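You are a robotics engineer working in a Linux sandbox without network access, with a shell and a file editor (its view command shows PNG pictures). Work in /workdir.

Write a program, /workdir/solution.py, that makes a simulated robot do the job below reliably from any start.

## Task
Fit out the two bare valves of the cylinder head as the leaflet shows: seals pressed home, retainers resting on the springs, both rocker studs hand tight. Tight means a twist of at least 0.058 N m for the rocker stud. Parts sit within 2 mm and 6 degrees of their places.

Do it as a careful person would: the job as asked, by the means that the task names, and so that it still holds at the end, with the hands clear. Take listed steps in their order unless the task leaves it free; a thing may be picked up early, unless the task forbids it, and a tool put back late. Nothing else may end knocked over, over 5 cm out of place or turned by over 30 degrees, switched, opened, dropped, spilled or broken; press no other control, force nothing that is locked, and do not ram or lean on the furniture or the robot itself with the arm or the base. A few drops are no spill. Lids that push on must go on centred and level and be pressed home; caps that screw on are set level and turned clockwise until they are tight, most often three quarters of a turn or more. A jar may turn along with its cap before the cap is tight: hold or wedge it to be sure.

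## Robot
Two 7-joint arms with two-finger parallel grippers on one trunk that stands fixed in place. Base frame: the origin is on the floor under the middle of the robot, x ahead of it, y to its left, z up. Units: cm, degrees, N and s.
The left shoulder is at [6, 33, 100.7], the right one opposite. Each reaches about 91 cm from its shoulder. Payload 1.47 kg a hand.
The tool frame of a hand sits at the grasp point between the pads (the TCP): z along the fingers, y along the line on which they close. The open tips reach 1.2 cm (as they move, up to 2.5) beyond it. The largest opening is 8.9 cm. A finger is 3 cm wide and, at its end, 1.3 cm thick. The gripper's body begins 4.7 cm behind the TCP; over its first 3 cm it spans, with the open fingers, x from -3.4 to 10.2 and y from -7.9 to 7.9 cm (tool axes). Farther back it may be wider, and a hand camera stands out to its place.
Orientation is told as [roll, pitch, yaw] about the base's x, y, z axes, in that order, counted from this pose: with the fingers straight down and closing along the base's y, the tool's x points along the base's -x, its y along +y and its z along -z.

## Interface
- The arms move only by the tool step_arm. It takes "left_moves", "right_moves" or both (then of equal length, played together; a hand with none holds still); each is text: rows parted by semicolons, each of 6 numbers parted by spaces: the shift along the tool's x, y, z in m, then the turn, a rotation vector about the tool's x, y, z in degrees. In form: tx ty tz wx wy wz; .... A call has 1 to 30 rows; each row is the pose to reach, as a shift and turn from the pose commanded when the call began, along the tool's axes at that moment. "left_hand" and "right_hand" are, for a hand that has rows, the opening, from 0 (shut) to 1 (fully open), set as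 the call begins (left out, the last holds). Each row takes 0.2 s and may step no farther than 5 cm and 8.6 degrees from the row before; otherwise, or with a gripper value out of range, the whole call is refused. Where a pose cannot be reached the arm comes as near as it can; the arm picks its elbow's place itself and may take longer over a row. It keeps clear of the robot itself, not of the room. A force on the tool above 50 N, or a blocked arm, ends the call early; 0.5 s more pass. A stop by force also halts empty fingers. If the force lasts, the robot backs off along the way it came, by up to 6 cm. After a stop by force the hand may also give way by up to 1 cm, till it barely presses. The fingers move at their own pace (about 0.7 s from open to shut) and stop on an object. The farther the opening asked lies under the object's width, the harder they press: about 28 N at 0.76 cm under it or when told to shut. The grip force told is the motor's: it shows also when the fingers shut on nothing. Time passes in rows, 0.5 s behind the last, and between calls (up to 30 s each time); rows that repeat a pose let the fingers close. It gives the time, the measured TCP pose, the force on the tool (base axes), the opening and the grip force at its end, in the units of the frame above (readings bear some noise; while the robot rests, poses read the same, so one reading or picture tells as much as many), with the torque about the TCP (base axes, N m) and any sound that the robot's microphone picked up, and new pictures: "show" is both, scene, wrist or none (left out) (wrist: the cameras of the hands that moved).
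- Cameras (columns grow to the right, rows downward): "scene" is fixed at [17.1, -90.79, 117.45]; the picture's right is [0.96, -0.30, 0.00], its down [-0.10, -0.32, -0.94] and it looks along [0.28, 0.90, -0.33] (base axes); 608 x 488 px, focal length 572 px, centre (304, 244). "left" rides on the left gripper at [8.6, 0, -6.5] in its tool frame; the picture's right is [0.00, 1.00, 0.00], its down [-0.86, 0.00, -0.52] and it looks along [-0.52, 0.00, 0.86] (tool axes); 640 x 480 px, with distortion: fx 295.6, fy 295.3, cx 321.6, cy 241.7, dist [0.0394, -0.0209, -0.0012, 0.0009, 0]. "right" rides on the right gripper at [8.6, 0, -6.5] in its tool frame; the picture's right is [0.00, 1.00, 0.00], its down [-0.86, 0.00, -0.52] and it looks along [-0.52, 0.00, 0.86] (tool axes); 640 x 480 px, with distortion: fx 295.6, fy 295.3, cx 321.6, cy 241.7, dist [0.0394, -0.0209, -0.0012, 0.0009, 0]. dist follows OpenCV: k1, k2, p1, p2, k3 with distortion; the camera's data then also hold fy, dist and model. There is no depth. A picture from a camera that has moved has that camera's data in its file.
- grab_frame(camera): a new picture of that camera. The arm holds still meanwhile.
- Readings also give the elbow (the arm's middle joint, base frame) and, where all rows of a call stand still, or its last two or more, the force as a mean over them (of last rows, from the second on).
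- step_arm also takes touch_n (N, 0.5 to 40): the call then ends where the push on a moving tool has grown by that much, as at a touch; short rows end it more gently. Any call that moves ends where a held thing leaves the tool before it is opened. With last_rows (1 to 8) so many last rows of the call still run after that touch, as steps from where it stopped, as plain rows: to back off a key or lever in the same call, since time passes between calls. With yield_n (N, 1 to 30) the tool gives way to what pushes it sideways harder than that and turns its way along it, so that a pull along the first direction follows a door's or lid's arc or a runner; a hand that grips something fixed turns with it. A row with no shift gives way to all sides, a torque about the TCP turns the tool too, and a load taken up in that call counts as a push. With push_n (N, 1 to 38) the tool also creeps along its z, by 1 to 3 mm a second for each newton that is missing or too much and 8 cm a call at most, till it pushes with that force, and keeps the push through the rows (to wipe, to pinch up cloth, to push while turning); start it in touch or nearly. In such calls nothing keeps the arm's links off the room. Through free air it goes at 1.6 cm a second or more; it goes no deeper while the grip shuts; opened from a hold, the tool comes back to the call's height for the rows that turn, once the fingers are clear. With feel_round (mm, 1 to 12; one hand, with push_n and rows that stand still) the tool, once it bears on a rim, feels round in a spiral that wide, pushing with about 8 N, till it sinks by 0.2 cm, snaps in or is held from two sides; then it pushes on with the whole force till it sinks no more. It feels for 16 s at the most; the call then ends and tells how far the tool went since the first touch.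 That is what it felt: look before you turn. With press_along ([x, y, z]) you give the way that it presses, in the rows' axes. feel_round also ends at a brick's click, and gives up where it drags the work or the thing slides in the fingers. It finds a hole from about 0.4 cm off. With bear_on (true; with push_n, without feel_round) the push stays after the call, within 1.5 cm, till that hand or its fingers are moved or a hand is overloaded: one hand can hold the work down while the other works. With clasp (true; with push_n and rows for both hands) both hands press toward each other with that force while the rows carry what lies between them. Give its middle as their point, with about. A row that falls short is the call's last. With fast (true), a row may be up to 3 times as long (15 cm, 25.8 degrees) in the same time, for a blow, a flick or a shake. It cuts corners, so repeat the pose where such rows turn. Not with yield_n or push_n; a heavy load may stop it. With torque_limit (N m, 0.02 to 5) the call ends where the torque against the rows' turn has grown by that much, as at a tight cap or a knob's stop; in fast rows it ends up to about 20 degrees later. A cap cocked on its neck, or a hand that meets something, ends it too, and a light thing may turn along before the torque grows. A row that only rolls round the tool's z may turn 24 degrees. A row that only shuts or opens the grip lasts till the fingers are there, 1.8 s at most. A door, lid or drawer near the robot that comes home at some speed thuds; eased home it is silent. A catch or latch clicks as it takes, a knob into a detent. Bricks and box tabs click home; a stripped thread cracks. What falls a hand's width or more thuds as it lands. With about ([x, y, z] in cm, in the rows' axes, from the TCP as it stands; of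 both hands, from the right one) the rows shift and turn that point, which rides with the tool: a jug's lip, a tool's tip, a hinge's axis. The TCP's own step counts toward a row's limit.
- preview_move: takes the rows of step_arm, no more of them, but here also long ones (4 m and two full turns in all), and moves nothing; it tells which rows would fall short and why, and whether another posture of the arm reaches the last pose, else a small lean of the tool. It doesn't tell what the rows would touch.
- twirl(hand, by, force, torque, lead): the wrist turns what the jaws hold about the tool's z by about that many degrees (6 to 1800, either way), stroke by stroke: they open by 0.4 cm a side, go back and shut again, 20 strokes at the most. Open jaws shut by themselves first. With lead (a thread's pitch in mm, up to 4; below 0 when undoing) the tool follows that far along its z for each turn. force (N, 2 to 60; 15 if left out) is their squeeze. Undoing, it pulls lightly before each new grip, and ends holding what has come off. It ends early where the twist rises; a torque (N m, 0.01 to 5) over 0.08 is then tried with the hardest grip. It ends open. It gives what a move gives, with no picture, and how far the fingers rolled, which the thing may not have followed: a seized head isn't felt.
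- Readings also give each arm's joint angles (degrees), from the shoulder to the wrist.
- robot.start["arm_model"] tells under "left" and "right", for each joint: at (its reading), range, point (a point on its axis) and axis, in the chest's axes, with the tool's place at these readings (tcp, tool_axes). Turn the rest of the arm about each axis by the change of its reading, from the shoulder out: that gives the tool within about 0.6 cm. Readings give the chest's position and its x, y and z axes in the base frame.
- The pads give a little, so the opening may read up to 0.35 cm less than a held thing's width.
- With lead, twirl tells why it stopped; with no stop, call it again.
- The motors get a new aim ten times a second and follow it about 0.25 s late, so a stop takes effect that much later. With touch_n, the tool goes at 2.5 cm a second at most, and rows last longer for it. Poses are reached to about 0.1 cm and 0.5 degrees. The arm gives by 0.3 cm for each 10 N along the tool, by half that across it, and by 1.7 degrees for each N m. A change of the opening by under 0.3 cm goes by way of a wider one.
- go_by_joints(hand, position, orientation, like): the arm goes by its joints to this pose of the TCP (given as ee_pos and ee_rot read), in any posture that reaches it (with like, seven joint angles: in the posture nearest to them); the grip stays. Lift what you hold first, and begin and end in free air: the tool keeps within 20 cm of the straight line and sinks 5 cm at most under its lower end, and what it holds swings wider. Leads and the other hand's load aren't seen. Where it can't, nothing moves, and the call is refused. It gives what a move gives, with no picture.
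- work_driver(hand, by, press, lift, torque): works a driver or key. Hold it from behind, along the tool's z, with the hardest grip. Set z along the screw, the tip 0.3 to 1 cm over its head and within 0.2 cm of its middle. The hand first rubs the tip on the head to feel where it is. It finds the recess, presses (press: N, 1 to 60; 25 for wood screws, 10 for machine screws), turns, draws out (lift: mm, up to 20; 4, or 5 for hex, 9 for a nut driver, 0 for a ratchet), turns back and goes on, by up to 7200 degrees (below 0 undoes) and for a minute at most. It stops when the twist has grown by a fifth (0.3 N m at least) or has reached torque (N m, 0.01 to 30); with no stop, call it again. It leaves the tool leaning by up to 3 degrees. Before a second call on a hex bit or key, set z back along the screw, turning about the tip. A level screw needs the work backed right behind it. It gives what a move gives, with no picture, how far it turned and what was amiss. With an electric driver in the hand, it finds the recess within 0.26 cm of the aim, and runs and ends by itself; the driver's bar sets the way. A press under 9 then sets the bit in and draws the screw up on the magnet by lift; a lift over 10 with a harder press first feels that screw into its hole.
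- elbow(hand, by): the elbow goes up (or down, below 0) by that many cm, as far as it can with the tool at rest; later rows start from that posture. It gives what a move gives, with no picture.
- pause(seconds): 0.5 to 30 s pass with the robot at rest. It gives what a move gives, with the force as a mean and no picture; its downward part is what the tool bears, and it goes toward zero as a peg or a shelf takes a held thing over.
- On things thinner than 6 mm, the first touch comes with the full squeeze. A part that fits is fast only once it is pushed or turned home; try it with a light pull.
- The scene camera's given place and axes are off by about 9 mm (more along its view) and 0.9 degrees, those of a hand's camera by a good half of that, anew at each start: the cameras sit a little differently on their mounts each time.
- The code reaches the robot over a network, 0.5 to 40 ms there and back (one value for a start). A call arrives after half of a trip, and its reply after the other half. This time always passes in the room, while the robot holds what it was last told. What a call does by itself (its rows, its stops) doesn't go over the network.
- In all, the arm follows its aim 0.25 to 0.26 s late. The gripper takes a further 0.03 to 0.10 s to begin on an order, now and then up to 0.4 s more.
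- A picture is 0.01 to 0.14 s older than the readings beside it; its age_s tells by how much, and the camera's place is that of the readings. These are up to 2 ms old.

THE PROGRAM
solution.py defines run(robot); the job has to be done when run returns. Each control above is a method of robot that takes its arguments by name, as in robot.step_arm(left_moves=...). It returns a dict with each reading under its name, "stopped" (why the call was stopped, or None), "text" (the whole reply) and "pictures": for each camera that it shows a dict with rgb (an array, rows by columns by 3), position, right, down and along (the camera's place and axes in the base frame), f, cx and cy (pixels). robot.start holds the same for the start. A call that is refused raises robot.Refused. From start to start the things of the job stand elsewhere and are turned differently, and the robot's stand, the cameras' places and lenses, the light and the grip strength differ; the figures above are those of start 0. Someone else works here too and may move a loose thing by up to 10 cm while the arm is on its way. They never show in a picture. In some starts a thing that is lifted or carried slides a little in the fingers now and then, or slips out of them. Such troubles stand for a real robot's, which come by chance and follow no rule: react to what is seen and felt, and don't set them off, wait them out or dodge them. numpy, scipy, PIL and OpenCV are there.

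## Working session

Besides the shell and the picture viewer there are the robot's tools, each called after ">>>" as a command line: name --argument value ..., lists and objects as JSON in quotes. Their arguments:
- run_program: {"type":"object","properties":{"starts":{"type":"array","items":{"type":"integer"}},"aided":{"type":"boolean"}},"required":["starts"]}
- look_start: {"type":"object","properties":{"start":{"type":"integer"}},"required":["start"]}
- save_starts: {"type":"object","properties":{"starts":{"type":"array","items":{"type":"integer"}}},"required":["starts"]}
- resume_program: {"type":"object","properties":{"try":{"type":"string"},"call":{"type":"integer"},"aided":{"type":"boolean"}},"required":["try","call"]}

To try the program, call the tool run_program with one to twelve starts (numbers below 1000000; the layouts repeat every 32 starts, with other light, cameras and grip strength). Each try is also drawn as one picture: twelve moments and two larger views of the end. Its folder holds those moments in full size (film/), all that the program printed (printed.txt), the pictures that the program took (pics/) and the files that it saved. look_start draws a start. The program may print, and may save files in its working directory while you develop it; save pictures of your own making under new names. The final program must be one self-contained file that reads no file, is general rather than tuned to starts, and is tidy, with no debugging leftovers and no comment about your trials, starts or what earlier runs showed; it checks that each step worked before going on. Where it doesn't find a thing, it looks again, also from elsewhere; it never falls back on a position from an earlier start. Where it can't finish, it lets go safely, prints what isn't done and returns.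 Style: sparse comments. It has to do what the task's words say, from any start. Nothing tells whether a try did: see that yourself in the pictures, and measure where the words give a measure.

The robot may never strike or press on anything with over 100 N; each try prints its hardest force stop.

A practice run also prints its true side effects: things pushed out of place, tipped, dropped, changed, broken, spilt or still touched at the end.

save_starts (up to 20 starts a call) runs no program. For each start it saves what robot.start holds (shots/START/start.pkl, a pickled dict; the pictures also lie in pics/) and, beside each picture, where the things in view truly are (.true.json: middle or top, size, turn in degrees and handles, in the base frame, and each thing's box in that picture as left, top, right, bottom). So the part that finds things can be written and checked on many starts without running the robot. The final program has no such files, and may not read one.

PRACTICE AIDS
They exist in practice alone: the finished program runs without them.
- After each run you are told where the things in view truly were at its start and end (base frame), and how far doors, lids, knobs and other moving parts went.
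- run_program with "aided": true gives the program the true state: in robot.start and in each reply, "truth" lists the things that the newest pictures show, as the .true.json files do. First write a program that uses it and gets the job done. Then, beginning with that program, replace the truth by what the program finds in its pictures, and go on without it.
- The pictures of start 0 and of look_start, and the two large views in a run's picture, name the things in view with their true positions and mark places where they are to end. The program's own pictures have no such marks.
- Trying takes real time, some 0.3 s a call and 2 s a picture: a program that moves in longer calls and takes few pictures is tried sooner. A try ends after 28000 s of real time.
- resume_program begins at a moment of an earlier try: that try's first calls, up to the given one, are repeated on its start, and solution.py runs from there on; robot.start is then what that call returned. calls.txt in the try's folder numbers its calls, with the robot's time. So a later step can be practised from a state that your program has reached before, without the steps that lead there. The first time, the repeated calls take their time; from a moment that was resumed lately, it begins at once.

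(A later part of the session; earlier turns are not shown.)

```bash
cd /workdir && sed -n 1,300p src/g_job.py
```

```text
# ---------------------------------------------------------------- the job

LEFT, RIGHT = VALVES.values()
THREAD, LEAD = 1.1, 0.19
TIGHT, TWIST_MARGIN = 0.058, 0.045
# The parts in their places, in the leaflet's order; the studs as they stand before they are screwed in.
GOALS = [Part(shape, place) for shape, *place in [
    (SHIM, 0, LEFT, 0), (PLATE, STUD_X, (LEFT + RIGHT) / 2, BOSS_TOP),
    (SEAT, 0, LEFT, 0.15), (SEAT, 0, RIGHT, 0), (STUD, STUD_X, LEFT, 2.15), (STUD, STUD_X, RIGHT, 2.15),
    (SEAL, 0, LEFT, 1.05), (SEAL, 0, RIGHT, 1.05), (SPRING, 0, LEFT, 0.32), (SPRING, 0, RIGHT, 0.17),
    (RETAINER, 0, LEFT, 4.92), (RETAINER, 0, RIGHT, 4.77)]]
STEPS = [*product(["fit"], GOALS[:6]), *product(["screw in", "tighten"], GOALS[4:6]), *product(["fit"], GOALS[6:])]
# For each shape: the height at which it first meets something on its way down, how far above its place
# it may stop and still be past every rim for sure, and the score at which it counts as seen there.
Entry = namedtuple("Entry", "height slack score")
ENTRY = {SHIM: Entry(STEM_TOP, 1.2, 0.7), PLATE: Entry(BOSS_TOP + 0.3, 0.3, 0.35), SEAT: Entry(STEM_TOP, 0.45, 0.85),
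         STUD: Entry(2.5, -9, 0.22), SEAL: Entry(STEM_TOP, 2.0, 0.55), SPRING: Entry(STEM_TOP, 0.3, 0.42),
         RETAINER: Entry(5.4, 0.22, 0.53)}


def label(goal):
    side = "left" if goal.position[1] > LEFT - 1 else "right"
    return goal.shape.name if goal.shape in (SHIM, PLATE) else f"{side} {goal.shape.name}"


def hand_pose(held, axes, goal):
    """The hand's pose, near these axes, that brings the held part to the goal."""
    if held.shape.round:
        frame = frame_of(axes @ held.axes[:, 2])
        axes = frame @ frame_of(goal.axes[:, 2] @ frame) @ frame.T @ axes
    else:
        axes = goal.axes @ held.axes.T
    return goal.position - axes @ held.position, axes


def misplacement(part, goal):
    """How far the part is off sideways; for the plate, at the worse of its holes."""
    points = np.outer([0] if part.shape.round else [-2.37, 2.37], Y)
    return norm((part.place(points) - goal.place(points))[:, :2]).max()


class Job:
    def __init__(self, robot):
        self.robot, self.calibration = robot, Calibration(np.zeros(4), [])
        self.arms = [Arm(robot, side, self.calibration) for side in SIDES]
        self.active, self.loose, self.fitted, self.done = None, [], {}, set()
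        self.surveys, self.fresh, self.unsure = 0, False, True

    @property
    def todo(self):
        return [step for step in STEPS if step not in self.done]

    def others(self, part=None):
        return [other for other in [*self.loose, *self.fitted.values()] if other is not part]

    def use(self, arm):
        """Gets the other arm out of this one's way, and this one into a good posture."""
        if self.active is not arm or arm.wound:
            self.park()
            self.active = arm
            arm.note(arm.reply)
        arm.ease()

    def travel(self, arm, pose, **options):
        for _ in range(2):
            self.use(arm)
            view = arm.go(*arm.over(arm.pose, pose, self.others(), arm.held), **options)
            if arm.held or not arm.wound:
                break
        return view

    def park(self):
        if arm := self.active:
            try:
                arm.go(*arm.over(arm.pose, arm.parked(), self.others(), arm.held))
            except Short:
                arm.shift(Z * max(16 - arm.position[2], 0.1), touch_n=8)
            if arm.wound or norm(arm.position - arm.parked()[0]) > 8:
                arm.unwind()
            arm.ease()
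        self.active = None

    # ------------------------------------------------------------ looking

    def locate(self):
        """Finds the head in the first pictures, or else from high above the bench."""
        for tilt in (None, 35, 50, 20):
            for arm in self.arms if tilt else ():
                arm.go((np.array([45, 20 * arm.sign, 115]), hand_axes(-20 * arm.sign, tilt - 20)), look=True)
            views = [arm.view() for arm in self.arms]
            found = sorted(((find_head(view), view) for view in views), key=lambda pair: -pair[0][0])
            if found[0][0][0] > 4:
                calibration = Calibration(found[0][0][1:], views)
                if max([calibration.place(view) for _, view in found]) > 4:
                    break
        else:
            raise Trouble("the cylinder head was not found")
        self.calibration, self.active = calibration, self.arms[0]
        for arm in self.arms:
            arm.calibration = calibration
            arm.note(arm.reply)

    def survey(self):
        """Looks over the bench with both hands and finds the loose parts; each survey looks from new places."""
        offset = np.array([(0, 0, 0), (-2, 4, -2), (2, -5, 1), (0, 2, 3)][self.surveys % 4])
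        self.surveys += 1
        views = []
        for arm in sorted(self.arms, key=lambda arm: (arm is self.active) == (self.surveys == 1)):
            s = arm.sign
            poses = [arm.eye_at(offset + (x, y * s, z), yaw * s, tilt) for x, y, z, yaw, tilt in [
                (-20, -6, 15, 90, 12), (-20, 15, 15, 90, 12), (-6, 9, 21, 130, 35), (-6, 5, 21, 230, 35),
                (-23, 12, 15, -90, 12), (-23, 33, 15, -90, 12)]]
            for pose in poses[::-1] if arm.twist(*arm.pose) * s > 0 else poses:
                try:
                    views.append(self.travel(arm, pose, gap=8.9, look=True))
                except Trouble as trouble:
                    print(trouble)
        for view in views:
            self.calibration.place(view, learn=False)
        self.loose, self.fresh, self.unsure = [], True, False
        self.find_parts([Sight(view) for view in views])
        log('survey', [v.holes for v in views], np.round(self.calibration.state[:3], 2), ' '.join('%s%.2f' % (p.shape.name[-4:], p.score) for p in self.loose))  #DEV
        record_survey(views, self)  #DEV

    def find_parts(self, sights):
        """Finds the parts that are not fitted: on the table and the rack, else at their places or on the deck."""
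        self.recheck(sights)
        table, deck, doubtful = Search(sights), None, {}
        for shape in (SHIM, SEAL, SEAT, PLATE, SPRING, STUD, RETAINER):
            found = table.find(shape, self.missing(shape), self.others())
            self.loose += [part for part in found if part.score > 1.3 * shape.sure]
            doubtful[shape] = [part for part in found if part not in self.loose]
        for goal in [goal for verb, goal in self.todo if verb == "fit" and goal not in self.fitted][:2]:
            if self.missing(goal.shape):
                self.take_stock(goal, sights)
        for shape, found in doubtful.items():
            if self.missing(shape):
                deck = deck or Search(sights, deck=True)
                found += deck.find(shape, self.missing(shape), self.others())
                self.loose += sorted(found, key=lambda part: -part.score)[:self.missing(shape)]

    def missing(self, shape):
        return sum(goal.shape is shape for goal in GOALS) - sum(part.shape is shape for part in self.others())

    def feel_height(self):
        """Touches the table at a free spot, as the pictures leave its height a millimetre unsure."""
        arm, spot = self.active, np.r_[Planner(self.arms, self.loose, self.active).spots()[0], TABLE]
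        self.travel(arm, (spot + 9 * Z, hand_axes(arm.outward(spot, DOWN) + 90 * arm.sign, 0)), gap=0)
        arm.go((spot + (tip_reach(0) + 0.8) * Z, arm.axes), touch_n=2)
        arm.shift(-1.5 * Z, touch_n=2, pace=0.1)
        log('felt', bool(arm.stopped), round(arm.reading[0][2] - tip_reach(0) - TABLE, 2), round(self.calibration.state[2], 2))  #DEV
        if arm.stopped and abs(arm.position[2] - tip_reach(0) - TABLE) < 0.6:
            self.calibration.felt_height(arm.reading[0][2] - tip_reach(0) - TABLE)
        arm.shift(7 * Z)

    def sharpen(self, part, view):
        """The loose part as a close view shows it; the parts round it must be where they were, too."""
        sight, others, shape = Sight(view), self.others(part), part.shape
        for other in self.loose if not self.fresh else ():
            if other is not part and sight.shows(other.place(other.shape.faces) + 0.3 * Z, self.others(other)).mean() > 0.9:
                if fit(other, [sight], (0.2, 0.2, 0.05, 1, 1, 1), self.others(other), stages=2).score < 0.35 * other.shape.sure:
                    raise Lost(f"a {other.shape.name} is not where it was")
        if not sight.model(part, others):
            return part
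        tilt = 5 if shape.height < 1 else 3 if 3 < part.lean < 177 else 0.3
        spin = 3 if shape is PLATE or 45 < part.lean < 135 else 0
        seen = likeliest(fit(part, [sight], (play, play, 0.03, tilt, tilt, spin), others) for play in (0.15, 0.45))
        record('pick', view, part, others, seen)  #DEV
        if seen.score < 0.6 * shape.sure and seen.edge_score < 0.3:
            raise Lost(f"the {shape.name} is not where it was")
        return settled(seen)

    def look_at_load(self, arm, pose, doubt=False):
        """Moves to the pose and sees how the part sits in the fingers: as it was taken, or after a slide."""
        view = arm.go(pose, look=True)
        sights, others, load = [Sight(view)], self.others(), arm.taken.moved(*arm.pose)
        shape = load.shape
        seen = fit(load, sights, (0.12, 0.04, 0.05, 0.4, 2 if shape.height < 1 else 0.6, 0.3), others, arm.axes)
        play = (0.12, 0.05, 0.2, 0.4, 0.6, 0) if shape is STUD and not doubt else (0.25, 0.05, 0.2, 1, 5, 1)
        slid = likeliest(fit(Part(shape, load.position - drop * Z, load.axes), sights, play, others, arm.axes)
                         for drop in (0, 0.45, 0.9))
        record('held', view, load, others, seen)  #DEV
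        if slid.score > seen.score + (0.02 if doubt else 0.06):
            log('SLID %.2f' % slid.score, np.round(slid.middle - load.middle, 2), round(slid.lean))  #DEV
            seen = slid
        arm.held = seen.within(*arm.pose)

    def inspect(self, goal, sights):
        """The part at this place as the sights show it, if there is one, and whether it sits right."""
        shape = goal.shape
        others = [part for part in self.others() if part.shape is not shape or misplacement(part, goal) > 1]
        if shape is PLATE:
            seen = likeliest(fit(goal, sights, (play, play, 0.02, 0.5, 0.5, 10 * play), others) for play in (0.15, 0.45))
        else:
            seen = fit(goal, sights, (0.05, 0.05, 0.1, 1.5, 1.5, 0), others)
        if shape not in (PLATE, STUD):
            high = likeliest(fit(Part(shape, goal.position + lift * Z), sights, (0.1, 0.1, 0.2, 6, 6, 0), others)
                             for lift in np.arange(0.35, ENTRY[shape].height - goal.position[2] + 0.4, 0.6))
            seen = high if high.score > seen.score + 0.06 else seen
        record('placed', sights[0].view, goal, others, seen)  #DEV
        if seen.score < ENTRY[shape].score:
            return None, False
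        slack = 0.27 if shape is PLATE else 0.2
        return seen, misplacement(seen, goal) < slack and seen.position[2] < goal.position[2] + 0.25 and seen.lean < 6

    def take_stock(self, goal, sights, placed=False):
        """Notes the part at this place as fitted or as loose; tells whether there is one. A seal has to be pressed."""
        seen, right = self.inspect(goal, sights)
        sure = placed and "snap" in self.active.heard
        if sure or right and (placed or goal.shape is not SEAL):
            self.fitted[goal] = Part(goal.shape, goal.position)
        elif seen:
            self.loose.append(seen)
        return bool(seen or sure)

    def recheck(self, sights):
        """Reopens the steps whose parts lie open to knocks and have left their places."""
        stacks = [[goal for goal in GOALS if goal in self.fitted and not norm(goal.position[:2] - [0, y])] for y in (LEFT, RIGHT)]
        studs = [goal for goal in GOALS[4:6] if goal in self.fitted and ("screw in", goal) not in self.done]
        gone = [goal for goal in [stack[-1] for stack in stacks if stack] + studs if not self.inspect(self.fitted[goal], sights)[0]]
        if GOALS[1] in self.fitted and GOALS[5] not in self.fitted and not self.inspect(GOALS[1], sights)[1]:
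            gone += [GOALS[1], *studs]
        for goal in set(gone):
            log('REOPEN', label(goal))  #DEV
            del self.fitted[goal]
            self.done.discard(("fit", goal))

    # ------------------------------------------------------------ handling

    def plan(self, parts, targets=()):
        """The first of the parts that can be carried toward a target, or else aside, and its carry."""
        for part in parts:
            planner = Planner(self.arms, self.others(part), self.active)
            for _ in range(8):
                carry = planner.rescue(part) if targets is None else planner.route(part, targets)
                if not carry:
                    break
                log('plan', describe(carry))  #DEV
                if self.in_reach(part, carry):
                    return part, carry
        return None

    def in_reach(self, part, carry):
        """Asks the robot about the carry, and bars the pose that it cannot reach."""
        arm, grip = carry.arm, carry.grip
        self.use(arm)
        pick, place = grip.pose(carry.part, carry.pick.spin), grip.pose(carry.target.part, carry.place.spin)
        before, after, above = [(pose[0] + way[-1], pose[1]) for pose, way in (
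            (pick, carry.pick.empty), (pick, carry.pick.laden), (place, carry.place.laden))]
        first = arm.over(arm.pose, before, self.others()) + [pick, after]
        if arm.reaches(first + arm.over(after, above, self.others(part), carry.part.within(*pick)) + [place]):
            return True
        arm.barred.append(place if arm.reaches(first) else pick)
        return False

    def pick(self, part, carry):
        arm, grip, access = carry.arm, carry.grip, carry.pick
        position, axes = grip.pose(carry.part, access.spin)
        seen = self.sharpen(part, self.travel(arm, (position + access.empty[-1], axes), gap=access.gap, look=True))
        self.loose[self.loose.index(part)], self.fresh = seen, False
        taken = carry.part.within(part.position, part.axes).moved(seen.position, seen.axes)
        position, axes = hand_pose(carry.part.within(position, axes), axes, taken)
        way = [(position + offset, axes) for offset in access.empty[:0:-1]]
        arm.go(*way[1:], (position + access.empty[1] * min(1, 1.2 / norm(access.empty[1])), axes), touch_n=3)
        if not arm.stopped:
            flat = part.shape.height < 1 and hand_room(position, axes, grip.width, (), False).min() < 0.1
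            arm.settle(position - 0.4 * flat * Z, axes)
        log('pick off', np.round(arm.position - position, 2), bool(arm.stopped))  #DEV
        if norm(arm.position - position) > 0.55:
            arm.go(*[pose for pose in way[::-1] if pose[0][2] > arm.position[2]], touch_n=6)
            arm.barred.append((position, axes))
            raise Lost(f"the fingers met something on their way to the {part.shape.name}")
        arm.step([arm.pose], gap=0)
        log('grip %.2f/%.2f' % (arm.gap, grip.width), arm.reply[arm.side + '_finger_force'], arm.reply[arm.side + '_force'])  #DEV
        if not -0.45 < arm.gap - grip.width < 0.5:
            arm.step([arm.pose], gap=access.gap)
            arm.go(*way[::-1], touch_n=6)
            raise Lost(f"the fingers missed the {part.shape.name}")
        arm.held = arm.taken = taken.within(*arm.pose)
        arm.held.position[1] -= arm.held.middle[1]
        arm.width, arm.grip = arm.gap, grip
        self.loose.remove(seen)
        way = [(position + offset, axes) for offset in access.laden[1:]]
        try:
            arm.go(*way, pace=2)
        except Lost:
            arm.go(*[pose for pose in way if pose[0][2] > arm.position[2]], touch_n=6)
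            raise

    def release(self, arm, gap):
        arm.held = None
        arm.step([arm.pose], gap=gap)

    def put_down(self, arm, target, place):
        """Lowers the held part onto the table; one that is to tip over is let go just above it."""
        rest = target.part
        position, axes = hand_pose(arm.held, arm.grip.pose(rest, place.spin)[1], rest)
        self.travel(arm, (position + (target.drop + 2) * Z, axes))
        if target.kind == KNOWN:
            self.look_at_load(arm, (position + 2 * Z, axes))
```

```bash
cd /workdir && sed -n 300,570p src/g_job.py; cat build.py dev.py devtail.py sub.py dv.sh sm.sh
```

```text
            self.look_at_load(arm, (position + 2 * Z, axes))
            position, axes = hand_pose(arm.held, axes, rest)
        bottom = position + (target.drop - 0.4 if target.drop > 1 else -0.5) * Z
        arm.go((bottom + 1.3 * Z, axes), (bottom, axes), touch_n=2)
        self.loose.append(Part(rest.shape, np.r_[arm.load.position[:2], rest.position[2]], rest.axes))
        self.unsure |= target.kind == UNKNOWN
        log('put down', np.round(arm.load.position - rest.position, 2), truth_near(arm.load, rest))  #DEV
        self.release(arm, place.gap)
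        arm.shift(RISE * Z, touch_n=8)

    def insert(self, arm, goal, place):
        """Lines the held part up with its place by sight, then lowers it by touch; if need be, again from another side."""
        hover = Part(goal.shape, np.r_[goal.position[:2], ENTRY[goal.shape].height + 1.1])
        for attempt in range(3):
            position, axes = hand_pose(arm.held, arm.grip.pose(goal, place.spin)[1], hover)
            self.travel(arm, (position + Z, axes))
            for _ in range(3):
                self.look_at_load(arm, hand_pose(arm.held, axes, hover), attempt > 0)
                if norm(arm.load.position[:2] - goal.position[:2]) < 0.25 and arm.load.lean < 3:
                    break
            arm.settle(*hand_pose(arm.held, axes, Part(goal.shape, hover.position - 0.6 * Z)))
            if self.lower(arm, goal):
                return place
            arm.barred.append(arm.pose)
            arm.shift((hover.position - arm.load.position) * Z, touch_n=10)
            if arm.stopped:
                return place
            place = Planner([arm], self.others(), arm).access(goal, arm.grip, arm, goal.shape.drop) or place
        raise Trouble(f"the {label(goal)} does not go in")

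    def lower(self, arm, goal):
        """Brings the held part down past every rim, feeling round where it rests on one."""
        def miss():
            log('  low', np.round(arm.load.position - goal.position, 2), arm.stopped[-90:-45], arm.heard, arm.reply[arm.side + '_force'], truth_near(arm.load, goal))  #DEV
            return arm.load.position - goal.position

        def press(force, aim=0.0):
            arm.shift(-miss() * [aim, aim, 1] - 0.6 * Z, touch_n=force, pace=1.5)

        shape, slack, arm.heard = goal.shape, ENTRY[goal.shape].slack, ""
        press(3, 0.6)
        if shape is STUD and angle(arm.axes[:, 2], -Z) > 40:
            return miss()[2] < 0.2
        if shape is PLATE:
            for _ in range(6):
                if norm(miss()[:2]) < 0.09:
                    break
                arm.shift(0.3 * Z - 0.6 * miss() * [1, 1, 0])
                press(2)
            return miss()[2] < slack
        for _ in range(3):
            before = miss()[2]
            if before < slack:
                break
            arm.step([arm.pose] * 2, push_n=6, feel_round=3, press_along=list(-Z @ arm.axes))
            if miss()[2] > before - 0.15:
                break
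        if shape is SEAL:
            if miss()[2] < slack and "snap" not in arm.heard:
                press(16)
            return "snap" in arm.heard or miss()[2] < 0.15
        if shape is STUD:
            return "two sides" in arm.stopped and miss()[2] < 0.9 and norm(miss()[:2]) < 0.5
        return miss()[2] < max(slack, 0.3)

    def fish_out(self, part):
        """Drags a part out from under the head's overhang, with the fingers laid between the table and the head's face."""
        (x, y, z), gap = part.middle, np.ptp(part.place(part.shape.faces)[:, 1]) + 1.1
        for tilt, arm in product((30, 34, 38, 45), self.arms) if x > -11.7 and z < TABLE + 2 and gap < 8.5 else ():
            axes = hand_axes(180, tilt)
            points, back = np.r_[finger_points(gap), BODY] @ axes.T, -axes[:, 2]
            ends = [x + 0.3, y, TABLE + 0.1] - points[points[:, 2].argmin()] * [1, 0, 1] - np.outer(np.arange(0, 6, 0.1), X)
            end = ends[(clearance(ends[:, None] + points).min(1) > 0).argmax()]
            start, drag = end - 0.8 * X, min(x + 12.4, 3) * X
            way = along(np.array([end, end - drag, end - drag + RISE * back]))
            if clearance(way[:, None] + points, self.others(part)).min() < -0.1 or arm.effort(way, axes).max() > 1.5:
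                continue
            self.travel(arm, (start + RISE * back, axes), gap=gap, look=True)
            arm.go((start + 0.7 * back, axes), touch_n=3)
            arm.go((start - 0.4 * Z, axes), touch_n=2, pace=0.2)
            log('fish down', np.round(arm.position - end, 2), bool(arm.stopped), tilt, arm.side)  #DEV
            arm.shift(min(ends[0, 0] - start[0], 2.2) * X + 0.03 * Z, touch_n=3, pace=0.2)
            log('fish in', np.round(arm.position - end, 2), bool(arm.stopped), arm.reply[arm.side + '_force'])  #DEV
            arm.step([arm.pose], gap=0)
            log('fish grip', arm.gap, arm.reply[arm.side + '_force'])  #DEV
            arm.shift(0.12 * Z - drag, touch_n=5, pace=0.5)
            log('fish out', np.round(arm.position - end, 2), arm.gap, arm.stopped[:60], truth_near(part))  #DEV
            arm.step([arm.pose], gap=gap)
            arm.shift(RISE * back, touch_n=8)
            self.unsure = True
            return True
        return False

    def fit_in(self, goal):
        """Does one carry toward the goal, or out of the wanted part's way; tells whether the part is in its place now."""
        if goal in self.fitted:
            return True
        shape = goal.shape
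        parts = sorted((part for part in self.loose if part.shape is shape),
                       key=lambda part: (misplacement(part, goal) > 1, part.lean > 35))
        if not parts:
            raise Lost(f"no {shape.name} is in sight")
        choice = self.plan(parts, [Target(goal, shape.drop, 0, FINAL)])
        if (not choice or choice[1].grip.cost > 6) and shape.height > 1.3 and any(self.fish_out(part) for part in parts):
            return False
        near = sorted((part for part in self.loose if part not in parts), key=lambda part: norm(part.middle - parts[0].middle))
        near = [part for part in near if norm(part.middle - parts[0].middle) < 7]
        if not (choice := choice or self.plan(parts, None) or self.plan(near)):
            raise Lost(f"there is no way to take the {shape.name}")
        part, carry = choice
        arm = carry.arm
        self.pick(part, carry)
        if carry.target.kind != FINAL:
            self.put_down(arm, carry.target, carry.place)
            return False
        self.release(arm, self.insert(arm, goal, carry.place).gap)
        view = arm.go((np.r_[arm.position[:2], max(arm.position[2] + 5, 11)], arm.axes), look=True)
        if not self.take_stock(goal, [Sight(view)], placed=True):
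            raise Lost(f"the {label(goal)} is not in its place")
        return goal in self.fitted

    def clear(self):
        """After a mishap: lifts the hand, and sets what it still holds down on the table."""
        arm = self.active
        if not arm:
            return
        if not arm.held and arm.gap > 0.3:
            arm.step([arm.pose], gap=arm.gap + 0.5)
        arm.shift(Z * np.clip(12 - arm.position[2], 0.1, 7), touch_n=8)
        if arm.held:
            planner = Planner([arm], self.others(), arm)
            for rest in planner.rests(arm.held.shape):
                if place := planner.access(rest.part, arm.grip, arm, 0.6):
                    return self.put_down(arm, rest, place)
            arm.shift(Z * (TABLE - arm.position[2]), touch_n=3)
            self.release(arm, arm.gap + 1)
            arm.shift(RISE * Z)

    # ------------------------------------------------------------ screwing

    def stroke(self, stud, grips, yaws, gap, sink=0.0):
        """The arm and the grip that can turn the stud farthest at a time, with the first yaw and the span."""
        ways = []
        spins = np.array([about(Z, yaw) for yaw in yaws])
        for grip in grips:
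            positions, axes = grip.pose(stud, spins)
            roomy = hand_room(positions - sink * Z, axes, gap, self.others(stud)).min(1) > 0.03
            for arm in self.arms:
                free = roomy & (arm.effort(positions + Z, axes) < 1.3) & (np.abs(arm.twist(positions, axes)) < 120)
                for start, end in np.flatnonzero(np.diff(np.r_[0, free, 0])).reshape(-1, 2):
                    if (span := min(yaws[start] - yaws[end - 1], 165)) > 25:
                        ways.append((np.log(span) - grip.tilt / 70 + 0.03 * (arm is self.active),
                                     arm, grip, (yaws[start] + yaws[end - 1] + span) / 2, span))
        if not ways:
            raise Trouble(f"the {label(stud)} cannot be turned")
        log('stroke', [(w[1].side, w[2].tilt, int(w[3]), int(w[4])) for w in [max(ways, key=lambda way: way[0])]])  #DEV
        return max(ways, key=lambda way: way[0])[1:]

    def turn_stud(self, arm, stud, degrees, lead=0.0, **options):
        """Turns the hand clockwise about the stud, following the thread's lead."""
        (position, axes), centre = arm.pose, stud.position
        steps = np.linspace(0, degrees, 1 + int(np.ceil(abs(degrees) / (20 if options.get("fast") else 8.3))))[1:]
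        arm.step([(centre + about(Z, -a) @ (position - centre) - lead * a / 360 * Z, about(Z, -a) @ axes) for a in steps], **options)
        if arm.stopped:
            raise Trouble(f"the hand was held up at the {label(stud)}: {arm.stopped}")

    def take_hold(self, arm, stud, pose, width):
        arm.go(pose, touch_n=4)
        if norm(arm.position - pose[0]) > 0.5:
            raise Trouble(f"the fingers met something at the {label(stud)}")
        arm.step([arm.pose], gap=0)
        if abs(arm.gap - width) > 0.35:
            raise Trouble(f"the fingers missed the {label(stud)}")

    def screw_in(self, goal):
        """Runs the stud down by its shank, on which the fingers slip once it is seated."""
        stud, down = self.fitted[goal], Part(STUD, goal.position - THREAD * Z)
        left = stud.position[2] - down.position[2]
        grips = [proper_grip(STUD, STUD.holds[0], tilt, 0.9, 0) for tilt in TILTS[:9]]
        arm, grip, first, span = self.stroke(stud, grips, np.arange(360, 0, -5), 2.2, left)
        position, axes = grip.pose(stud, about(Z, first))
        self.travel(arm, (position + 3.5 * Z, axes), gap=1.9)
        for turned in np.arange(0, left / LEAD * 360 + 160, span):
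            self.take_hold(arm, stud, (position - min(LEAD * turned / 360, left) * Z, axes), grip.width)
            self.turn_stud(arm, stud, span, LEAD)
            arm.step([arm.pose], gap=1.9)
            self.turn_stud(arm, stud, -span, fast=True)
        seen, right = self.inspect(down, [Sight(arm.shift(5 * Z, look=True))])
        if not seen:
            raise Lost(f"the {label(goal)} is not screwed in")
        log('screwed', truth_near(seen, down))  #DEV
        stud.position[2] = down.position[2] if right else min(seen.position[2], goal.position[2])
        return right

    def twist_on(self, arm, stud):
        """The torque with which the stud resists the hand, in N m."""
        lever = turn(Z * self.calibration.state[3]) @ (arm.position - stud.position) / 100
        return arm.reply[arm.side + "_torque"][2] + np.cross(lever, arm.reply[arm.side + "_force"])[2]

    def tighten(self, goal):
        """Turns the stud by its hexagon until it holds the twist. Only the fingers' corners fit in beside the plate's riser."""
        stud = self.fitted[goal]
        grips = [proper_grip(STUD, STUD.holds[2], tilt, 0.28 - tilt / 43, -1.15) for tilt in range(0, 22, 3)]
        arm, grip, first, span = self.stroke(stud, grips, np.arange(194, 146, -2) + 18 * (stud.position[1] < LEFT - 1), 2.1)
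        position, axes = grip.pose(stud, about(Z, first))
        self.travel(arm, (position + 5 * Z, axes), gap=2.6, look=True)
        arm.go((position + 1.3 * Z, axes), touch_n=3)
        for back in (0, 0.05, 0.1, 0.15):
            arm.settle(position + 0.9 * Z - back * X, axes)
            arm.go((position - 0.7 * Z - back * X, axes), touch_n=3, pace=0.2)
            log('hex off', np.round(arm.position - position, 2), bool(arm.stopped), arm.reply[arm.side + '_force'])  #DEV
            if arm.position[2] < position[2]:
                break
        self.take_hold(arm, stud, (arm.position + 0.08 * Z, arm.axes), grip.width)
        twists = [TIGHT]
        for _ in range(round(span / 4.6)):
            self.turn_stud(arm, stud, 4.6)
            twists.append(self.twist_on(arm, stud))
            log('  hex %.3f' % twists[-1], arm.gap, arm.heard, arm.reply[arm.side + '_force'], [t['yaw'] for t in arm.reply.get('truth', []) if 'stud' in t['name'] and abs(t['centre'][1] - self.calibration.state[1] - stud.position[1]) < 1])  #DEV
            if tight := np.mean(twists[-2:]) > TIGHT + TWIST_MARGIN:
                break
        arm.step([arm.pose], gap=2.4)
        arm.shift(6 * Z, touch_n=6)
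        if not tight:
            self.done.remove(("screw in", goal))
        return tight

    # ------------------------------------------------------------ the order of things

    def work(self):
        """Takes the first step that is open, again and again; after a mishap it looks over the bench anew."""
        actions, patience = {"fit": self.fit_in, "screw in": self.screw_in, "tighten": self.tighten}, dict.fromkeys(STEPS, 12)
        while steps := [step for step in self.todo if patience[step] > 0 or step[0] != "tighten"]:
            if DEV.get('skip') and patience[steps[0]] < DEV['skip']: log('SKIP', label(steps[0][1])); self.done.add(steps[0]); self.fitted.setdefault(steps[0][1], Part(steps[0][1].shape, steps[0][1].position)); continue  #DEV
            if patience[step := steps[0]] <= 0:
                break
            checkpoint(self)  #DEV
            patience[step] -= 1
            try:
                if self.unsure:
                    self.clear()
                    self.survey()
                elif actions[step[0]](step[1]):
                    self.done.add(step)
                    for arm in self.arms:
                        arm.barred = []
            except Trouble as trouble:
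                print(trouble)
                self.unsure = True


def run(robot):
    job = Job(robot)
    try:
        job.locate()
        job.survey()
        job.feel_height()
        job.work()
    except Trouble as trouble:
        print(trouble)
    try:
        job.clear()
        job.park()
    except Trouble as trouble:
        print(trouble)
    if job.todo:
        print("not done:", ", ".join(f"{verb} the {label(goal)}" for verb, goal in job.todo))
import glob,sys
def source(upto='z',dev=True):
    s=''.join(open(f).read() for f in sorted(glob.glob('/workdir/src/*.py')) if f.split('/')[-1][0]<=upto).rstrip()+'\n'
    if not dev: s=''.join(l for l in s.splitlines(True) if '#DEV' not in l)
    return s
def load(upto='z'):
    open('/workdir/main.py','w').write(source(upto)+'\ndef log(*a): print(*a)\ndef record(*a): pass\n')
    import main
    return main
if __name__=='__main__':
    if sys.argv[1:2]==['final']: open('/workdir/solution.py','w').write(source(dev=False))
    else:
        extra=''.join(open(f).read() for f in sys.argv[1:])
        open('/workdir/solution.py','w').write("import os\nos.environ['OMP_NUM_THREADS']=os.environ['OPENBLAS_NUM_THREADS']='1'\n"+source()+open('/workdir/devtail.py').read()+extra)
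import numpy as np, pickle, os, time, json
from scipy.spatial.transform import Rotation as Rot
R0=np.diag([-1.,1,-1])
def rpy(r,p,y): return Rot.from_euler('xyz',[r,p,y],degrees=True).as_matrix()@R0
LOG=[]
def save():
    pickle.dump(LOG,open('log.pkl','wb'))
class Arm:
    def __init__(s,robot,side):
        s.r=robot;s.side=side
        s.p=np.array(robot.start[side+'_ee_pos']);s.R=rpy(*robot.start[side+'_ee_rot'])
    def rec(s,o,tag):
        S=s.side
        LOG.append(dict(tag=tag,side=S,p=s.p.copy(),R=s.R.copy(),o={k:v for k,v in o.items() if k not in('text','pictures')},pic=o.get('pictures',{}).get(S),scene=o.get('pictures',{}).get('scene')))
        print(len(LOG)-1,tag,np.round(s.p,2),o[S+'_ee_pos'],o[S+'_ee_rot'],o['stopped'],o['t'],'F',o[S+'_force'],'g',o[S+'_finger_gap'],o[S+'_finger_force'],np.round(o[S+'_joint angles']).astype(int),'%.1f'%(time.time()-T0))
    def go(s,p,R=None,hand=None,tag='',step=4,hold=1,**kw):
        p=np.array(p,float); R=s.R if R is None else R
        d=s.R.T@(p-s.p); w=Rot.from_matrix(s.R.T@R).as_rotvec(degrees=True)
        n=int(max(1,np.ceil(np.linalg.norm(d)/step),np.ceil(np.linalg.norm(w)/8)))
        rows=['%.5f %.5f %.5f %.3f %.3f %.3f'%(*(d*k/n/100),*(w*k/n)) for k in list(range(1,n+1))+[n]*hold]
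        a={s.side+'_moves':';'.join(rows)}
        if hand is not None:a[s.side+'_hand']=hand
        o=s.r.step_arm(**a,**kw)
        s.p=p;s.R=R
        if o['stopped'] or np.linalg.norm(o[s.side+'_ee_pos']-p)>0.6: print('RESYNC',p,[x for x in o['text'].split('\n') if not x.startswith(('left','right','chest','t:'))]);s.sync(o)
        s.rec(o,tag)
        return o
    def sync(s,o):
        s.p=np.array(o[s.side+'_ee_pos']);s.R=rpy(*o[s.side+'_ee_rot'])
    def look(s,target,dist,yaw,pitch,roll=0,zmin=0,ang=0,**kw):
        R=Rot.from_euler('z',yaw,degrees=True).as_matrix()@rpy(roll,pitch,0)
        a=np.radians(31.2+ang); ray=R@[-np.sin(a),0,np.cos(a)]
        p=np.array(target)-ray*dist-R@[8.6,0,-6.5]
        if p[2]<zmin: p=p-ray*(zmin-p[2])/-ray[2]
        return s.go(p,R,show='wrist',**kw)
T0=time.time()
def yt(y,t): return Rot.from_euler('z',y,degrees=True).as_matrix()@rpy(0,t,0)
def ext(g): return np.sqrt(5.5**2-(g/2-.9)**2)-3.004
def extra(o): return [x for x in o['text'].split('\n') if not x.startswith(('left','right','chest','t:','pictures'))]
def tr(o,name):
    print('   TRUTH',[(t['centre'],t.get('yaw'),t.get('tilt')) for t in o.get('truth',[]) if name in t['name']])

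import pickle,time,traceback
cv2.setNumThreads(1)
class Logged:
    def __init__(s,robot):
        s._r=robot;s.start=robot.start;s.Refused=robot.Refused;s.n=0;s.last=robot.start;s.f=open('log.pkl','wb');s.truth={}
    def __getattr__(s,name):
        f=getattr(s._r,name)
        def call(**kw):
            s.n+=1
            o=f(**kw)
            if 't' in o: s.last=o
            pickle.dump((s.n,name,kw,{k:v for k,v in o.items() if k!='pictures'}),s.f);s.f.flush()
            return o
        return call
DEV={}
def log(*a):
    r=DEV['robot']
    if DEV.get('prev')==(r.n,str(a)): return
    DEV['prev']=r.n,str(a)
    with open('dev.txt','a') as f: print('%3d %4.0f'%(r.n,r.last['t']),*a,file=f)
_print=print
def print(*a,**k):
    if k or not DEV.get("quiet"): _print(*a,**k)
    if not k: log('!!',*a)
def flat(p): return p.shape.name,p.position,p.axes
def truth_near(p,goal=None):
    T=DEV['robot'].last.get('truth') or [];cal=DEV['job'].calibration
    c=p.middle if p.shape.round else p.place(np.array([1.1,0,.6]))
    T=[t for t in T if t['name'].endswith(p.shape.name)]
    if not T: return None
    t=min(T,key=lambda t:norm(cal.to_head(np.array(t['centre']))[0]-c))
    o=DEV.get('origin',cal.state[:3])
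    if goal: return 'T %s l%d'%(np.round(np.array(t['centre'])-o-(c-p.position)-goal.position,2),t['tilt'])
    return np.array(t['centre'])-o,t['tilt'],t['yaw'],c
def record(tag,view,prior,others,seen):
    t=truth_near(seen)
    log(tag,seen.shape.name,'h%d s%.2f'%(view.holes,seen.score),'d',np.round(seen.middle-prior.middle,2),'at',np.round(seen.position,2),'l%.1f'%seen.lean,*(['ERR',np.round(t[3]-t[0],2),'l%d'%t[1]] if t else []))
    with open('fits.pkl','ab') as f: pickle.dump((DEV['robot'].n,tag,view.__dict__,flat(prior),[flat(o) for o in others],flat(seen),t),f)
def describe(c):
    g=c.grip;tip=g.position+g.axes[:,2]*tip_reach(g.width)
    a=g.pose(c.part,c.pick.spin);b=g.pose(c.target.part,c.place.spin)
    return '== %s %s %s b%d e%.1f/%.1f c%.1f(%.1f,%.1f,%.1f) t%d gap%.1f way%d %s'%(c.part.shape.name,np.round(c.part.middle,1),c.arm.side,g.tilt,tip[2],tip[0],c.cost,g.cost,c.pick.cost,c.place.cost,angle(a[1][:,2],-Z),c.pick.gap-g.width,len(c.pick.empty),'' if c.target.kind==FINAL else 'REST %s'%np.round(c.target.part.middle))
def record_survey(views,job):
    with open('surveys.pkl','ab') as f: pickle.dump((DEV['robot'].n,[v.__dict__ for v in views],[flat(p) for p in job.loose],[flat(p) for p in job.fitted.values()],job.calibration.__dict__),f)
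def checkpoint(job):
    with open('states.pkl','ab') as f: pickle.dump((DEV['robot'].n,job.calibration.__dict__,[flat(p) for p in job.loose],{GOALS.index(g):flat(p) for g,p in job.fitted.items()},[STEPS.index(s) for s in job.done],job.active and job.active.side,job.surveys,DEV['robot'].start['arm_model'],DEV.get('origin')),f)
def restore(robot,run,n):
    import glob
    S={s.name:s for s in(SHIM,PLATE,SEAT,STUD,SEAL,SPRING,RETAINER)}
    with open(glob.glob('/workdir/runs/'+run+'/states.pkl')[0],'rb') as f:
        while (st:=pickle.load(f))[0]!=n: pass
    robot.start['arm_model']=st[7];job=Job(robot);job.calibration.__dict__.update(st[1])
    if st[8] is not None: DEV['origin']=st[8]
    job.loose=[Part(S[a],b,c) for a,b,c in st[2]];job.fitted={GOALS[k]:Part(S[a],b,c) for k,(a,b,c) in st[3].items()};job.done={STEPS[k] for k in st[4]};job.surveys=st[6]
    for a in job.arms:
        a.note(a.reply)
        if a.side==st[5]: job.active=a
    return job
_run=run;_init=Job.__init__
def init(self,robot): _init(self,robot);DEV['job']=self
Job.__init__=init
def run(robot):
    DEV['robot']=r=Logged(robot);t0=time.time()
    for t in robot.start.get('truth') or []:
        if 'shim' in t['name'] and robot.start['t']==0: DEV['origin']=np.array([t['centre'][0]+17,t['centre'][1]-26,84.2])
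    try: (DEV.get('main') or _run)(r)
    except Exception: print(traceback.format_exc())
    log('end real %.0f cpu %.0f'%(time.time()-t0,time.process_time()))
def sub(f,a,b,n=1):
    f='/workdir/src/'+{'a':'a_base','b':'b_view','c':'c_shape','d':'d_see','e':'e_arm','f':'f_plan','g':'g_job'}[f]+'.py'
    s=open(f).read();assert s.count(a)>=1,(f,a);open(f,'w').write(s.replace(a,b) if n==0 else s.replace(a,b,n))
def between(f,a,b,new):
    f='/workdir/src/'+{'a':'a_base','b':'b_view','c':'c_shape','d':'d_see','e':'e_arm','f':'f_plan','g':'g_job'}[f]+'.py'
    s=open(f).read();i=s.index(a);j=s.index(b,i) if b else len(s);open(f,'w').write(s[:i]+new+s[j:])
#!/bin/bash
# dv.sh run [grep -v pattern]
for d in /workdir/runs/$1; do echo "#### $d"; sed -e 's/as was asked; the commanded pose now lies on/T/; s/ank and bears again, or is held from two side/SANK/; s/\[ */[/g; s/  */ /g; s/ \]/]/g; s/\b0\././g' $d/dev.txt | grep -v -E "${2:-ZZZZ}" | cut -c1-170; done
#!/bin/bash
# short summary of runs
./dv.sh "$1" | grep -E "^####|!!|SLID|SKIP|unwind|REST|end real|Error${2:+|$2}" | cut -c1-150
```

```bash
cd /workdir && ./dv.sh '031_start224' 'hex|stroke' | sed -n 1,110p
```

```text
#### /workdir/runs/031_start224
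 17 47 survey [4, 4, 16, 15, 4, 2, 3, 2, 17, 13, 4, 2] [50.52 -14.03 84.2] shim1.43 seal1.05 seal1.03 seat1.22 seat1.17 late0.90 ring1.01 ring0.95 stud0.83 stud0.70 iner0
 21 74 felt True 84.21 84.2
 22 75 plan == shim [-17. 26. -8.5] left b0 e-.4/.0 c1.1(.0,.4,.7) t0 gap1.3 way2 
 24 80 pick shim h1 s1.44 d [.01 -.02 .] at [-16.96 25.96 -8.61] l1.5 ERR [.04 -.04 -.05] l0
 27 85 pick off [.04 .04 .07] False
 28 87 grip 3.29/3.26 24.5 [-.7, -.7, -.4]
 32 93 held shim h6 s0.50 d [-.16 .04 .05] at [-.2 8. 6.57] l0.3 ERR [-.1 . -.16] l8
 33 94 low [.1 .02 5.78] [-.3, .6, -.3] T [.2 -.06 5.94] l8
 35 98 low [-.06 .03 .44] T [-.3, -.4, -.1] T [.1 .04 .64] l8
 37 100 placed shim h6 s1.33 d [-. -.04 -.03] at [-. 7.92 -.03] l0.5 ERR [-. .02 -.06] l0
 37 100 plan == guide plate [-16.9 -22.4 -8.1] right b0 e0.5/.5 c2.6(.4,1.7,.2) t0 gap1.3 way2 
 40 110 pick guide plate h4 s0.82 d [-.01 .02 -.] at [-17.31 -22.31 -8.44] l0.3 ERR [-.01 . -.04] l0
 43 115 pick off [-.04 .04 -.05] False
 44 116 grip 6.60/6.52 24.3 [.6, .8, -.2]
 47 121 held guide plate h3 s0.56 d [-. -.01 -.] at [4.54 5.64 3.64] l0.1 ERR [-.06 -.07 -.06] l0
 48 123 low [.08 -.08 .74] [-.6, .8, .2] T [.1 -.08 .8] l0
 50 125 low [.07 -.07 -.03] T [-.3, -.9, -.2] T [-. .02 .] l1
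 51 126 low [.03 -.01 .26] [.0, -.3, -.2] T [-. .02 .3] l1
 53 128 low [.09 -.09 -.06] T [-.7, .1, .7] T [-. .02 .01] l1
 54 128 low [-.06 .06 .23] [.0, .4, -1.3] T [-.1 .12 .31] l1
 56 130 low [-. -.1 -.14] T [-.1, -.4, .3] T [-.1 .02 .01] l1
 57 131 low [-.17 .12 .16] [.5, -1.0, .0] T [-.1 .22 .31] l1
 59 133 low [-.04 .17 -.11] T [-.8, -.5, .1] T [-.1 .22 .01] l2
 60 133 low [.05 .11 .23] [-.7, -.9, -1.2] T [-. .12 .31] l2
 62 135 low [.03 .01 -.12] T [-.4, .5, 1.1] T [-. .12 .01] l2
 64 137 placed guide plate h6 s0.62 d [-.05 .05 .] at [4.55 5.64 2.2] l0.1 ERR [.05 .04 -.] l0
 64 137 plan == seat [-17. 16.6 -8.2] right b0 e0.3/.0 c2.0(1.1,.2,.7) t0 gap1.3 way2 
 66 142 pick seat h2 s1.21 d [-.05 . .01] at [-17.02 16.58 -8.58] l3.6 ERR [-.03 . .01] l0
 69 146 pick off [.09 -.03 -.03] False
 70 147 grip 2.16/2.02 25.1 [-.3, .3, .2]
 73 151 held seat h8 s1.10 d [.02 .06 -.03] at [-.06 8.01 6.12] l1.8 ERR [.04 -.01 .01] l3
 76 154 low [.02 -.19 5.4] [.0, -.6, -.6] T [-.1 -.15 5.36] l3
 78 157 low [.02 -.01 1.16] T [.1, .4, .3] T [-. .05 1.16] l2
 79 163 low [-.02 .05 -.12] SANK [.3, -.6, .3] T [-. .04 -.04] l0
 81 165 placed seat h8 s1.17 d [.04 .03 -.] at [.03 7.98 .15] l1.2 ERR [.04 -.02 .04] l0
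 81 165 plan == seat [-17. 21.2 -8.2] right b0 e0.3/.0 c2.1(1.1,.2,.7) t0 gap1.3 way2 
 83 168 pick seat h2 s1.18 d [-.07 -.02 .01] at [-17.04 21.14 -8.59] l3.9 ERR [-.04 -.03 -.] l0
 86 173 pick off [-.07 -.01 -.09] False
 87 174 grip 2.12/2.02 25.0 [.0, -.4, -.5]
 90 178 held seat h7 s1.17 d [.01 .07 -.02] at [-.01 3.37 6.15] l0.6 ERR [-.01 -.03 .04] l2
 93 181 low [.01 -.01 5.56] [.3, .5, -.6] T [-. .08 5.61] l1
 95 184 low [-. .08 1.57] T [1.3, -.9, -.2] T [-. .08 1.61] l4
 96 193 low [.04 -.05 -.] SANK [-.3, .8, .7] T [. -.01 .01] l0
 98 195 placed seat h9 s1.15 d [.01 -.01 .06] at [.01 3.2 .06] l1.1 ERR [.01 .01 .05] l0
 98 195 plan == stud [-26.1 14.4 -8.3] right b0 e4.5/.0 c0.3(.0,.3,.0) t0 gap1.3 way2 
100 200 pick stud h1 s0.65 d [.07 -.02 .] at [-25.99 14.38 -11.17] l0.2 ERR [.1 -.02 .05] l0
104 206 pick off [. -. -.01] False
105 206 grip 1.00/.86 25.0 [.1, .0, .4]
108 212 held stud h4 s0.77 d [-.04 .01 -.] at [4.5 7.79 3.39] l0.6 ERR [-.01 -.04 .01] l1
110 214 low [-.06 -. .94] [.9, -.3, -.8] T [-.01 -.05 .93] l0
112 216 low [-.04 .08 .07] T [.9, -.7, .7] T [-.01 .05 .03] l0
113 222 low [-.04 .09 -.02] SANK [.3, 1.3, .2] T [.02 .08 .03] l0
115 224 placed stud h8 s0.50 d [-. .01 .01] at [4.61 7.95 2.16] l0.4 ERR [-. -.04 -.02] l0
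115 224 plan == stud [-24.6 3.8 -10.4] left b58 e3.6/.2 c8.6(2.2,3.7,2.4) t38 gap1.3 way2 
121 252 pick stud h5 s0.85 d [-.12 .06 -.02] at [-21.82 3.81 -10.05] l96.5 ERR [-.03 .05 .02] l96
123 256 pick off [-.1 .02 .08] False
124 257 grip .00/.86 18.0 [-.9, -.3, .2]
126 261 !! the fingers missed the stud
151 326 placed seat h2 s1.13 d [-.03 -.01 -.02] at [-.02 7.95 .13] l1.9 ERR [-.03 -.06 .02] l0
151 326 placed seat h2 s1.18 d [-.03 -.03 -.02] at [-.02 3.18 -.02] l1.3 ERR [-.03 -.01 -.03] l0
151 326 placed stud h2 s0.62 d [-.01 -. .01] at [4.53 7.94 2.16] l1.1 ERR [-.01 -.05 -.01] l0
151 326 placed guide plate h2 s0.78 d [-.05 .04 -.01] at [4.54 5.63 2.19] l0.3 ERR [-.05 .01 -.01] l0
151 326 survey [2, 2, 11, 11, 1, 1, 3, 2, 11, 14, 4, 2] [50.53 -14.02 84.16] seal1.04 seal1.03 ring1.02 ring0.98 stud0.77 iner0.54 iner0.42
151 326 plan == stud [-23.7 .9 -10.4] left b58 e3.6/.2 c8.6(2.2,3.6,2.4) t38 gap1.3 way2 
153 361 left hand would fall short: row 12, 13, 14, 15, 16, 17 (row 12: the arm would meet the other arm; short by 2.6 cm and 64.0 degrees; another posture of the arm rea
154 361 plan == stud [-23.7 .9 -10.4] left b58 e3.6/-.2 c9.0(2.2,4.3,2.2) t38 gap1.3 way2 
159 381 pick stud h1 s0.94 d [.04 -.01 .01] at [-20.74 .75 -10.22] l92.8 ERR [.14 .01 .04] l96
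163 387 pick off [. -.06 .02] False
164 388 grip .95/.86 24.9 [-.4, -.6, -.1]
166 391 !! the stud slipped from the fingers
189 471 placed seat h2 s1.15 d [-.04 -.02 -.1] at [-.03 7.94 .05] l1.3 ERR [-.04 -.07 -.06] l0
189 471 placed seat h2 s1.17 d [-.02 -.02 -.02] at [-.02 3.2 -.02] l0.4 ERR [-.02 -. -.03] l0
189 471 placed stud h2 s0.35 d [-. -. -.] at [4.59 7.92 2.15] l0.7 ERR [-. -.05 -.03] l0
189 471 placed guide plate h2 s0.76 d [-.07 .02 .] at [4.53 5.61 2.2] l0.1 ERR [-.07 -. .] l0
189 471 survey [2, 4, 14, 15, 6, 8, 8, 5, 13, 12, 6, 2] [50.52 -14.02 84.16] seal1.07 seal1.01 ring1.03 ring0.94 stud0.70 iner0.54 iner0.49
189 471 plan == stud [-24.9 11.4 -10.3] right b58 e4.0/.3 c8.3(2.3,3.5,2.5) t37 gap1.3 way2 
192 503 pick stud h3 s0.88 d [-.17 .07 -.] at [-22.52 10.03 -10.05] l96.0 ERR [-.12 .01 .05] l96
197 510 pick off [-. .07 -.03] False
198 510 grip .97/.86 24.7 [.3, 1.5, 2.8]
201 513 !! the stud slipped from the fingers
218 556 placed seat h7 s1.15 d [-.02 -. -.08] at [-.01 7.96 .07] l1.7 ERR [-.02 -.05 -.04] l0
218 556 placed seat h7 s1.19 d [-. -.04 -.01] at [-.01 3.18 -.01] l0.6 ERR [-. -.02 -.02] l0
218 556 placed stud h7 s0.39 d [-.01 -.01 .01] at [4.56 7.95 2.16] l0.7 ERR [-.01 -.05 -.02] l0
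218 556 placed guide plate h7 s0.72 d [-.07 .04 -.] at [4.53 5.63 2.2] l0.0 ERR [-.07 .01 -.01] l0
218 556 survey [7, 6, 16, 14, 6, 5, 5, 3, 16, 11, 5, 3] [50.51 -14.01 84.16] seal1.04 seal1.03 ring1.04 ring0.95 stud0.68 iner0.49 iner0.47
218 556 plan == stud [-25.5 11.9 -10.4] right b58 e4.0/.3 c8.7(2.3,3.6,2.5) t38 gap1.3 way2 
223 599 pick stud h1 s0.88 d [-.19 .11 -.] at [-23.47 10.17 -10.04] l96.3 ERR [-.13 . .04] l96
226 604 pick off [.03 -.07 -.04] False
227 606 grip .96/.86 25.0 [1.2, .7, 3.2]
230 612 held stud h3 s0.78 d [.03 -.07 -.07] at [4.59 3.06 3.54] l1.0 ERR [.06 -.3 -.04] l5
231 613 low [-.06 .05 .81] [.2, .6, -.5] T [-.11 .29 .83] l6
233 616 low [-.07 .12 .33] T [-.4, -.2, .4] T [-.11 .39 .33] l7
238 624 held stud h4 s0.78 d [-.11 .04 -.12] at [4.59 3.06 3.56] l0.1 ERR [-.31 .16 -.01] l6
238 624 SLID .91 [.26 -.1 -.53] 5
239 626 held stud h7 s0.80 d [-.08 .02 -.05] at [4.15 3.38 4.14] l4.8 ERR [-.22 .1 .06] l2
239 626 SLID .94 [.23 -.09 -.84] 1
242 628 low [-.05 -.05 .98] [-.4, .1, .3] T [-.13 -.12 1.73] l2
244 631 low [-.03 -.13 -.39] T [.4, .8, .0] T [-.03 -.12 .33] l3
246 633 placed stud h7 s0.24 d [-.13 -.06 -.03] at [4.42 3.04 2.12] l2.4 ERR [-.13 -4.85 -.05] l0
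246 633 plan == stud [4.5 3.2 5.] right b0 e4.5/.0 c0.1(.0,.0,.0) t2 gap1.3 way2 
248 636 pick stud h6 s0.26 d [.9 -.33 -.] at [5.32 2.71 2.12] l2.4 ERR [.77 -5.18 -.06] l0
248 636 !! the stud is not where it was
265 676 placed seat h3 s1.12 d [-.02 -.01 -.03] at [-.02 7.95 .12] l1.7 ERR [-.02 -.06 .01] l0
265 676 placed seat h3 s1.14 d [-. -.04 -.01] at [-. 3.18 -.01] l0.6 ERR [-. -.03 -.02] l0
265 676 placed stud h3 s0.49 d [.01 . .01] at [4.57 7.95 2.16] l0.8 ERR [.01 -.04 -.02] l0
265 676 placed guide plate h3 s0.75 d [.01 .11 -.] at [4.61 5.7 2.2] l0.0 ERR [-.09 -.01 -.] l0
265 676 placed stud h3 s-.01 d [-.01 .01 -.08] at [4.58 3.21 2.07] l0.4 ERR [-.01 -4.78 -.1] l0
265 676 survey [3, 4, 12, 14, 4, 6, 1, 3, 10, 14, 2, 2] [50.51 -14.01 84.15] seal1.05 seal1.03 ring1.00 ring0.95 iner0.51 iner0.49 stud0.56
265 676 plan == stud [8.4 10.3 1.6] right b90 e3.0/-.3 c14.0(3.7,1.7,.7) t11 gap0.7 way2 REST [-24. . -10.]
```

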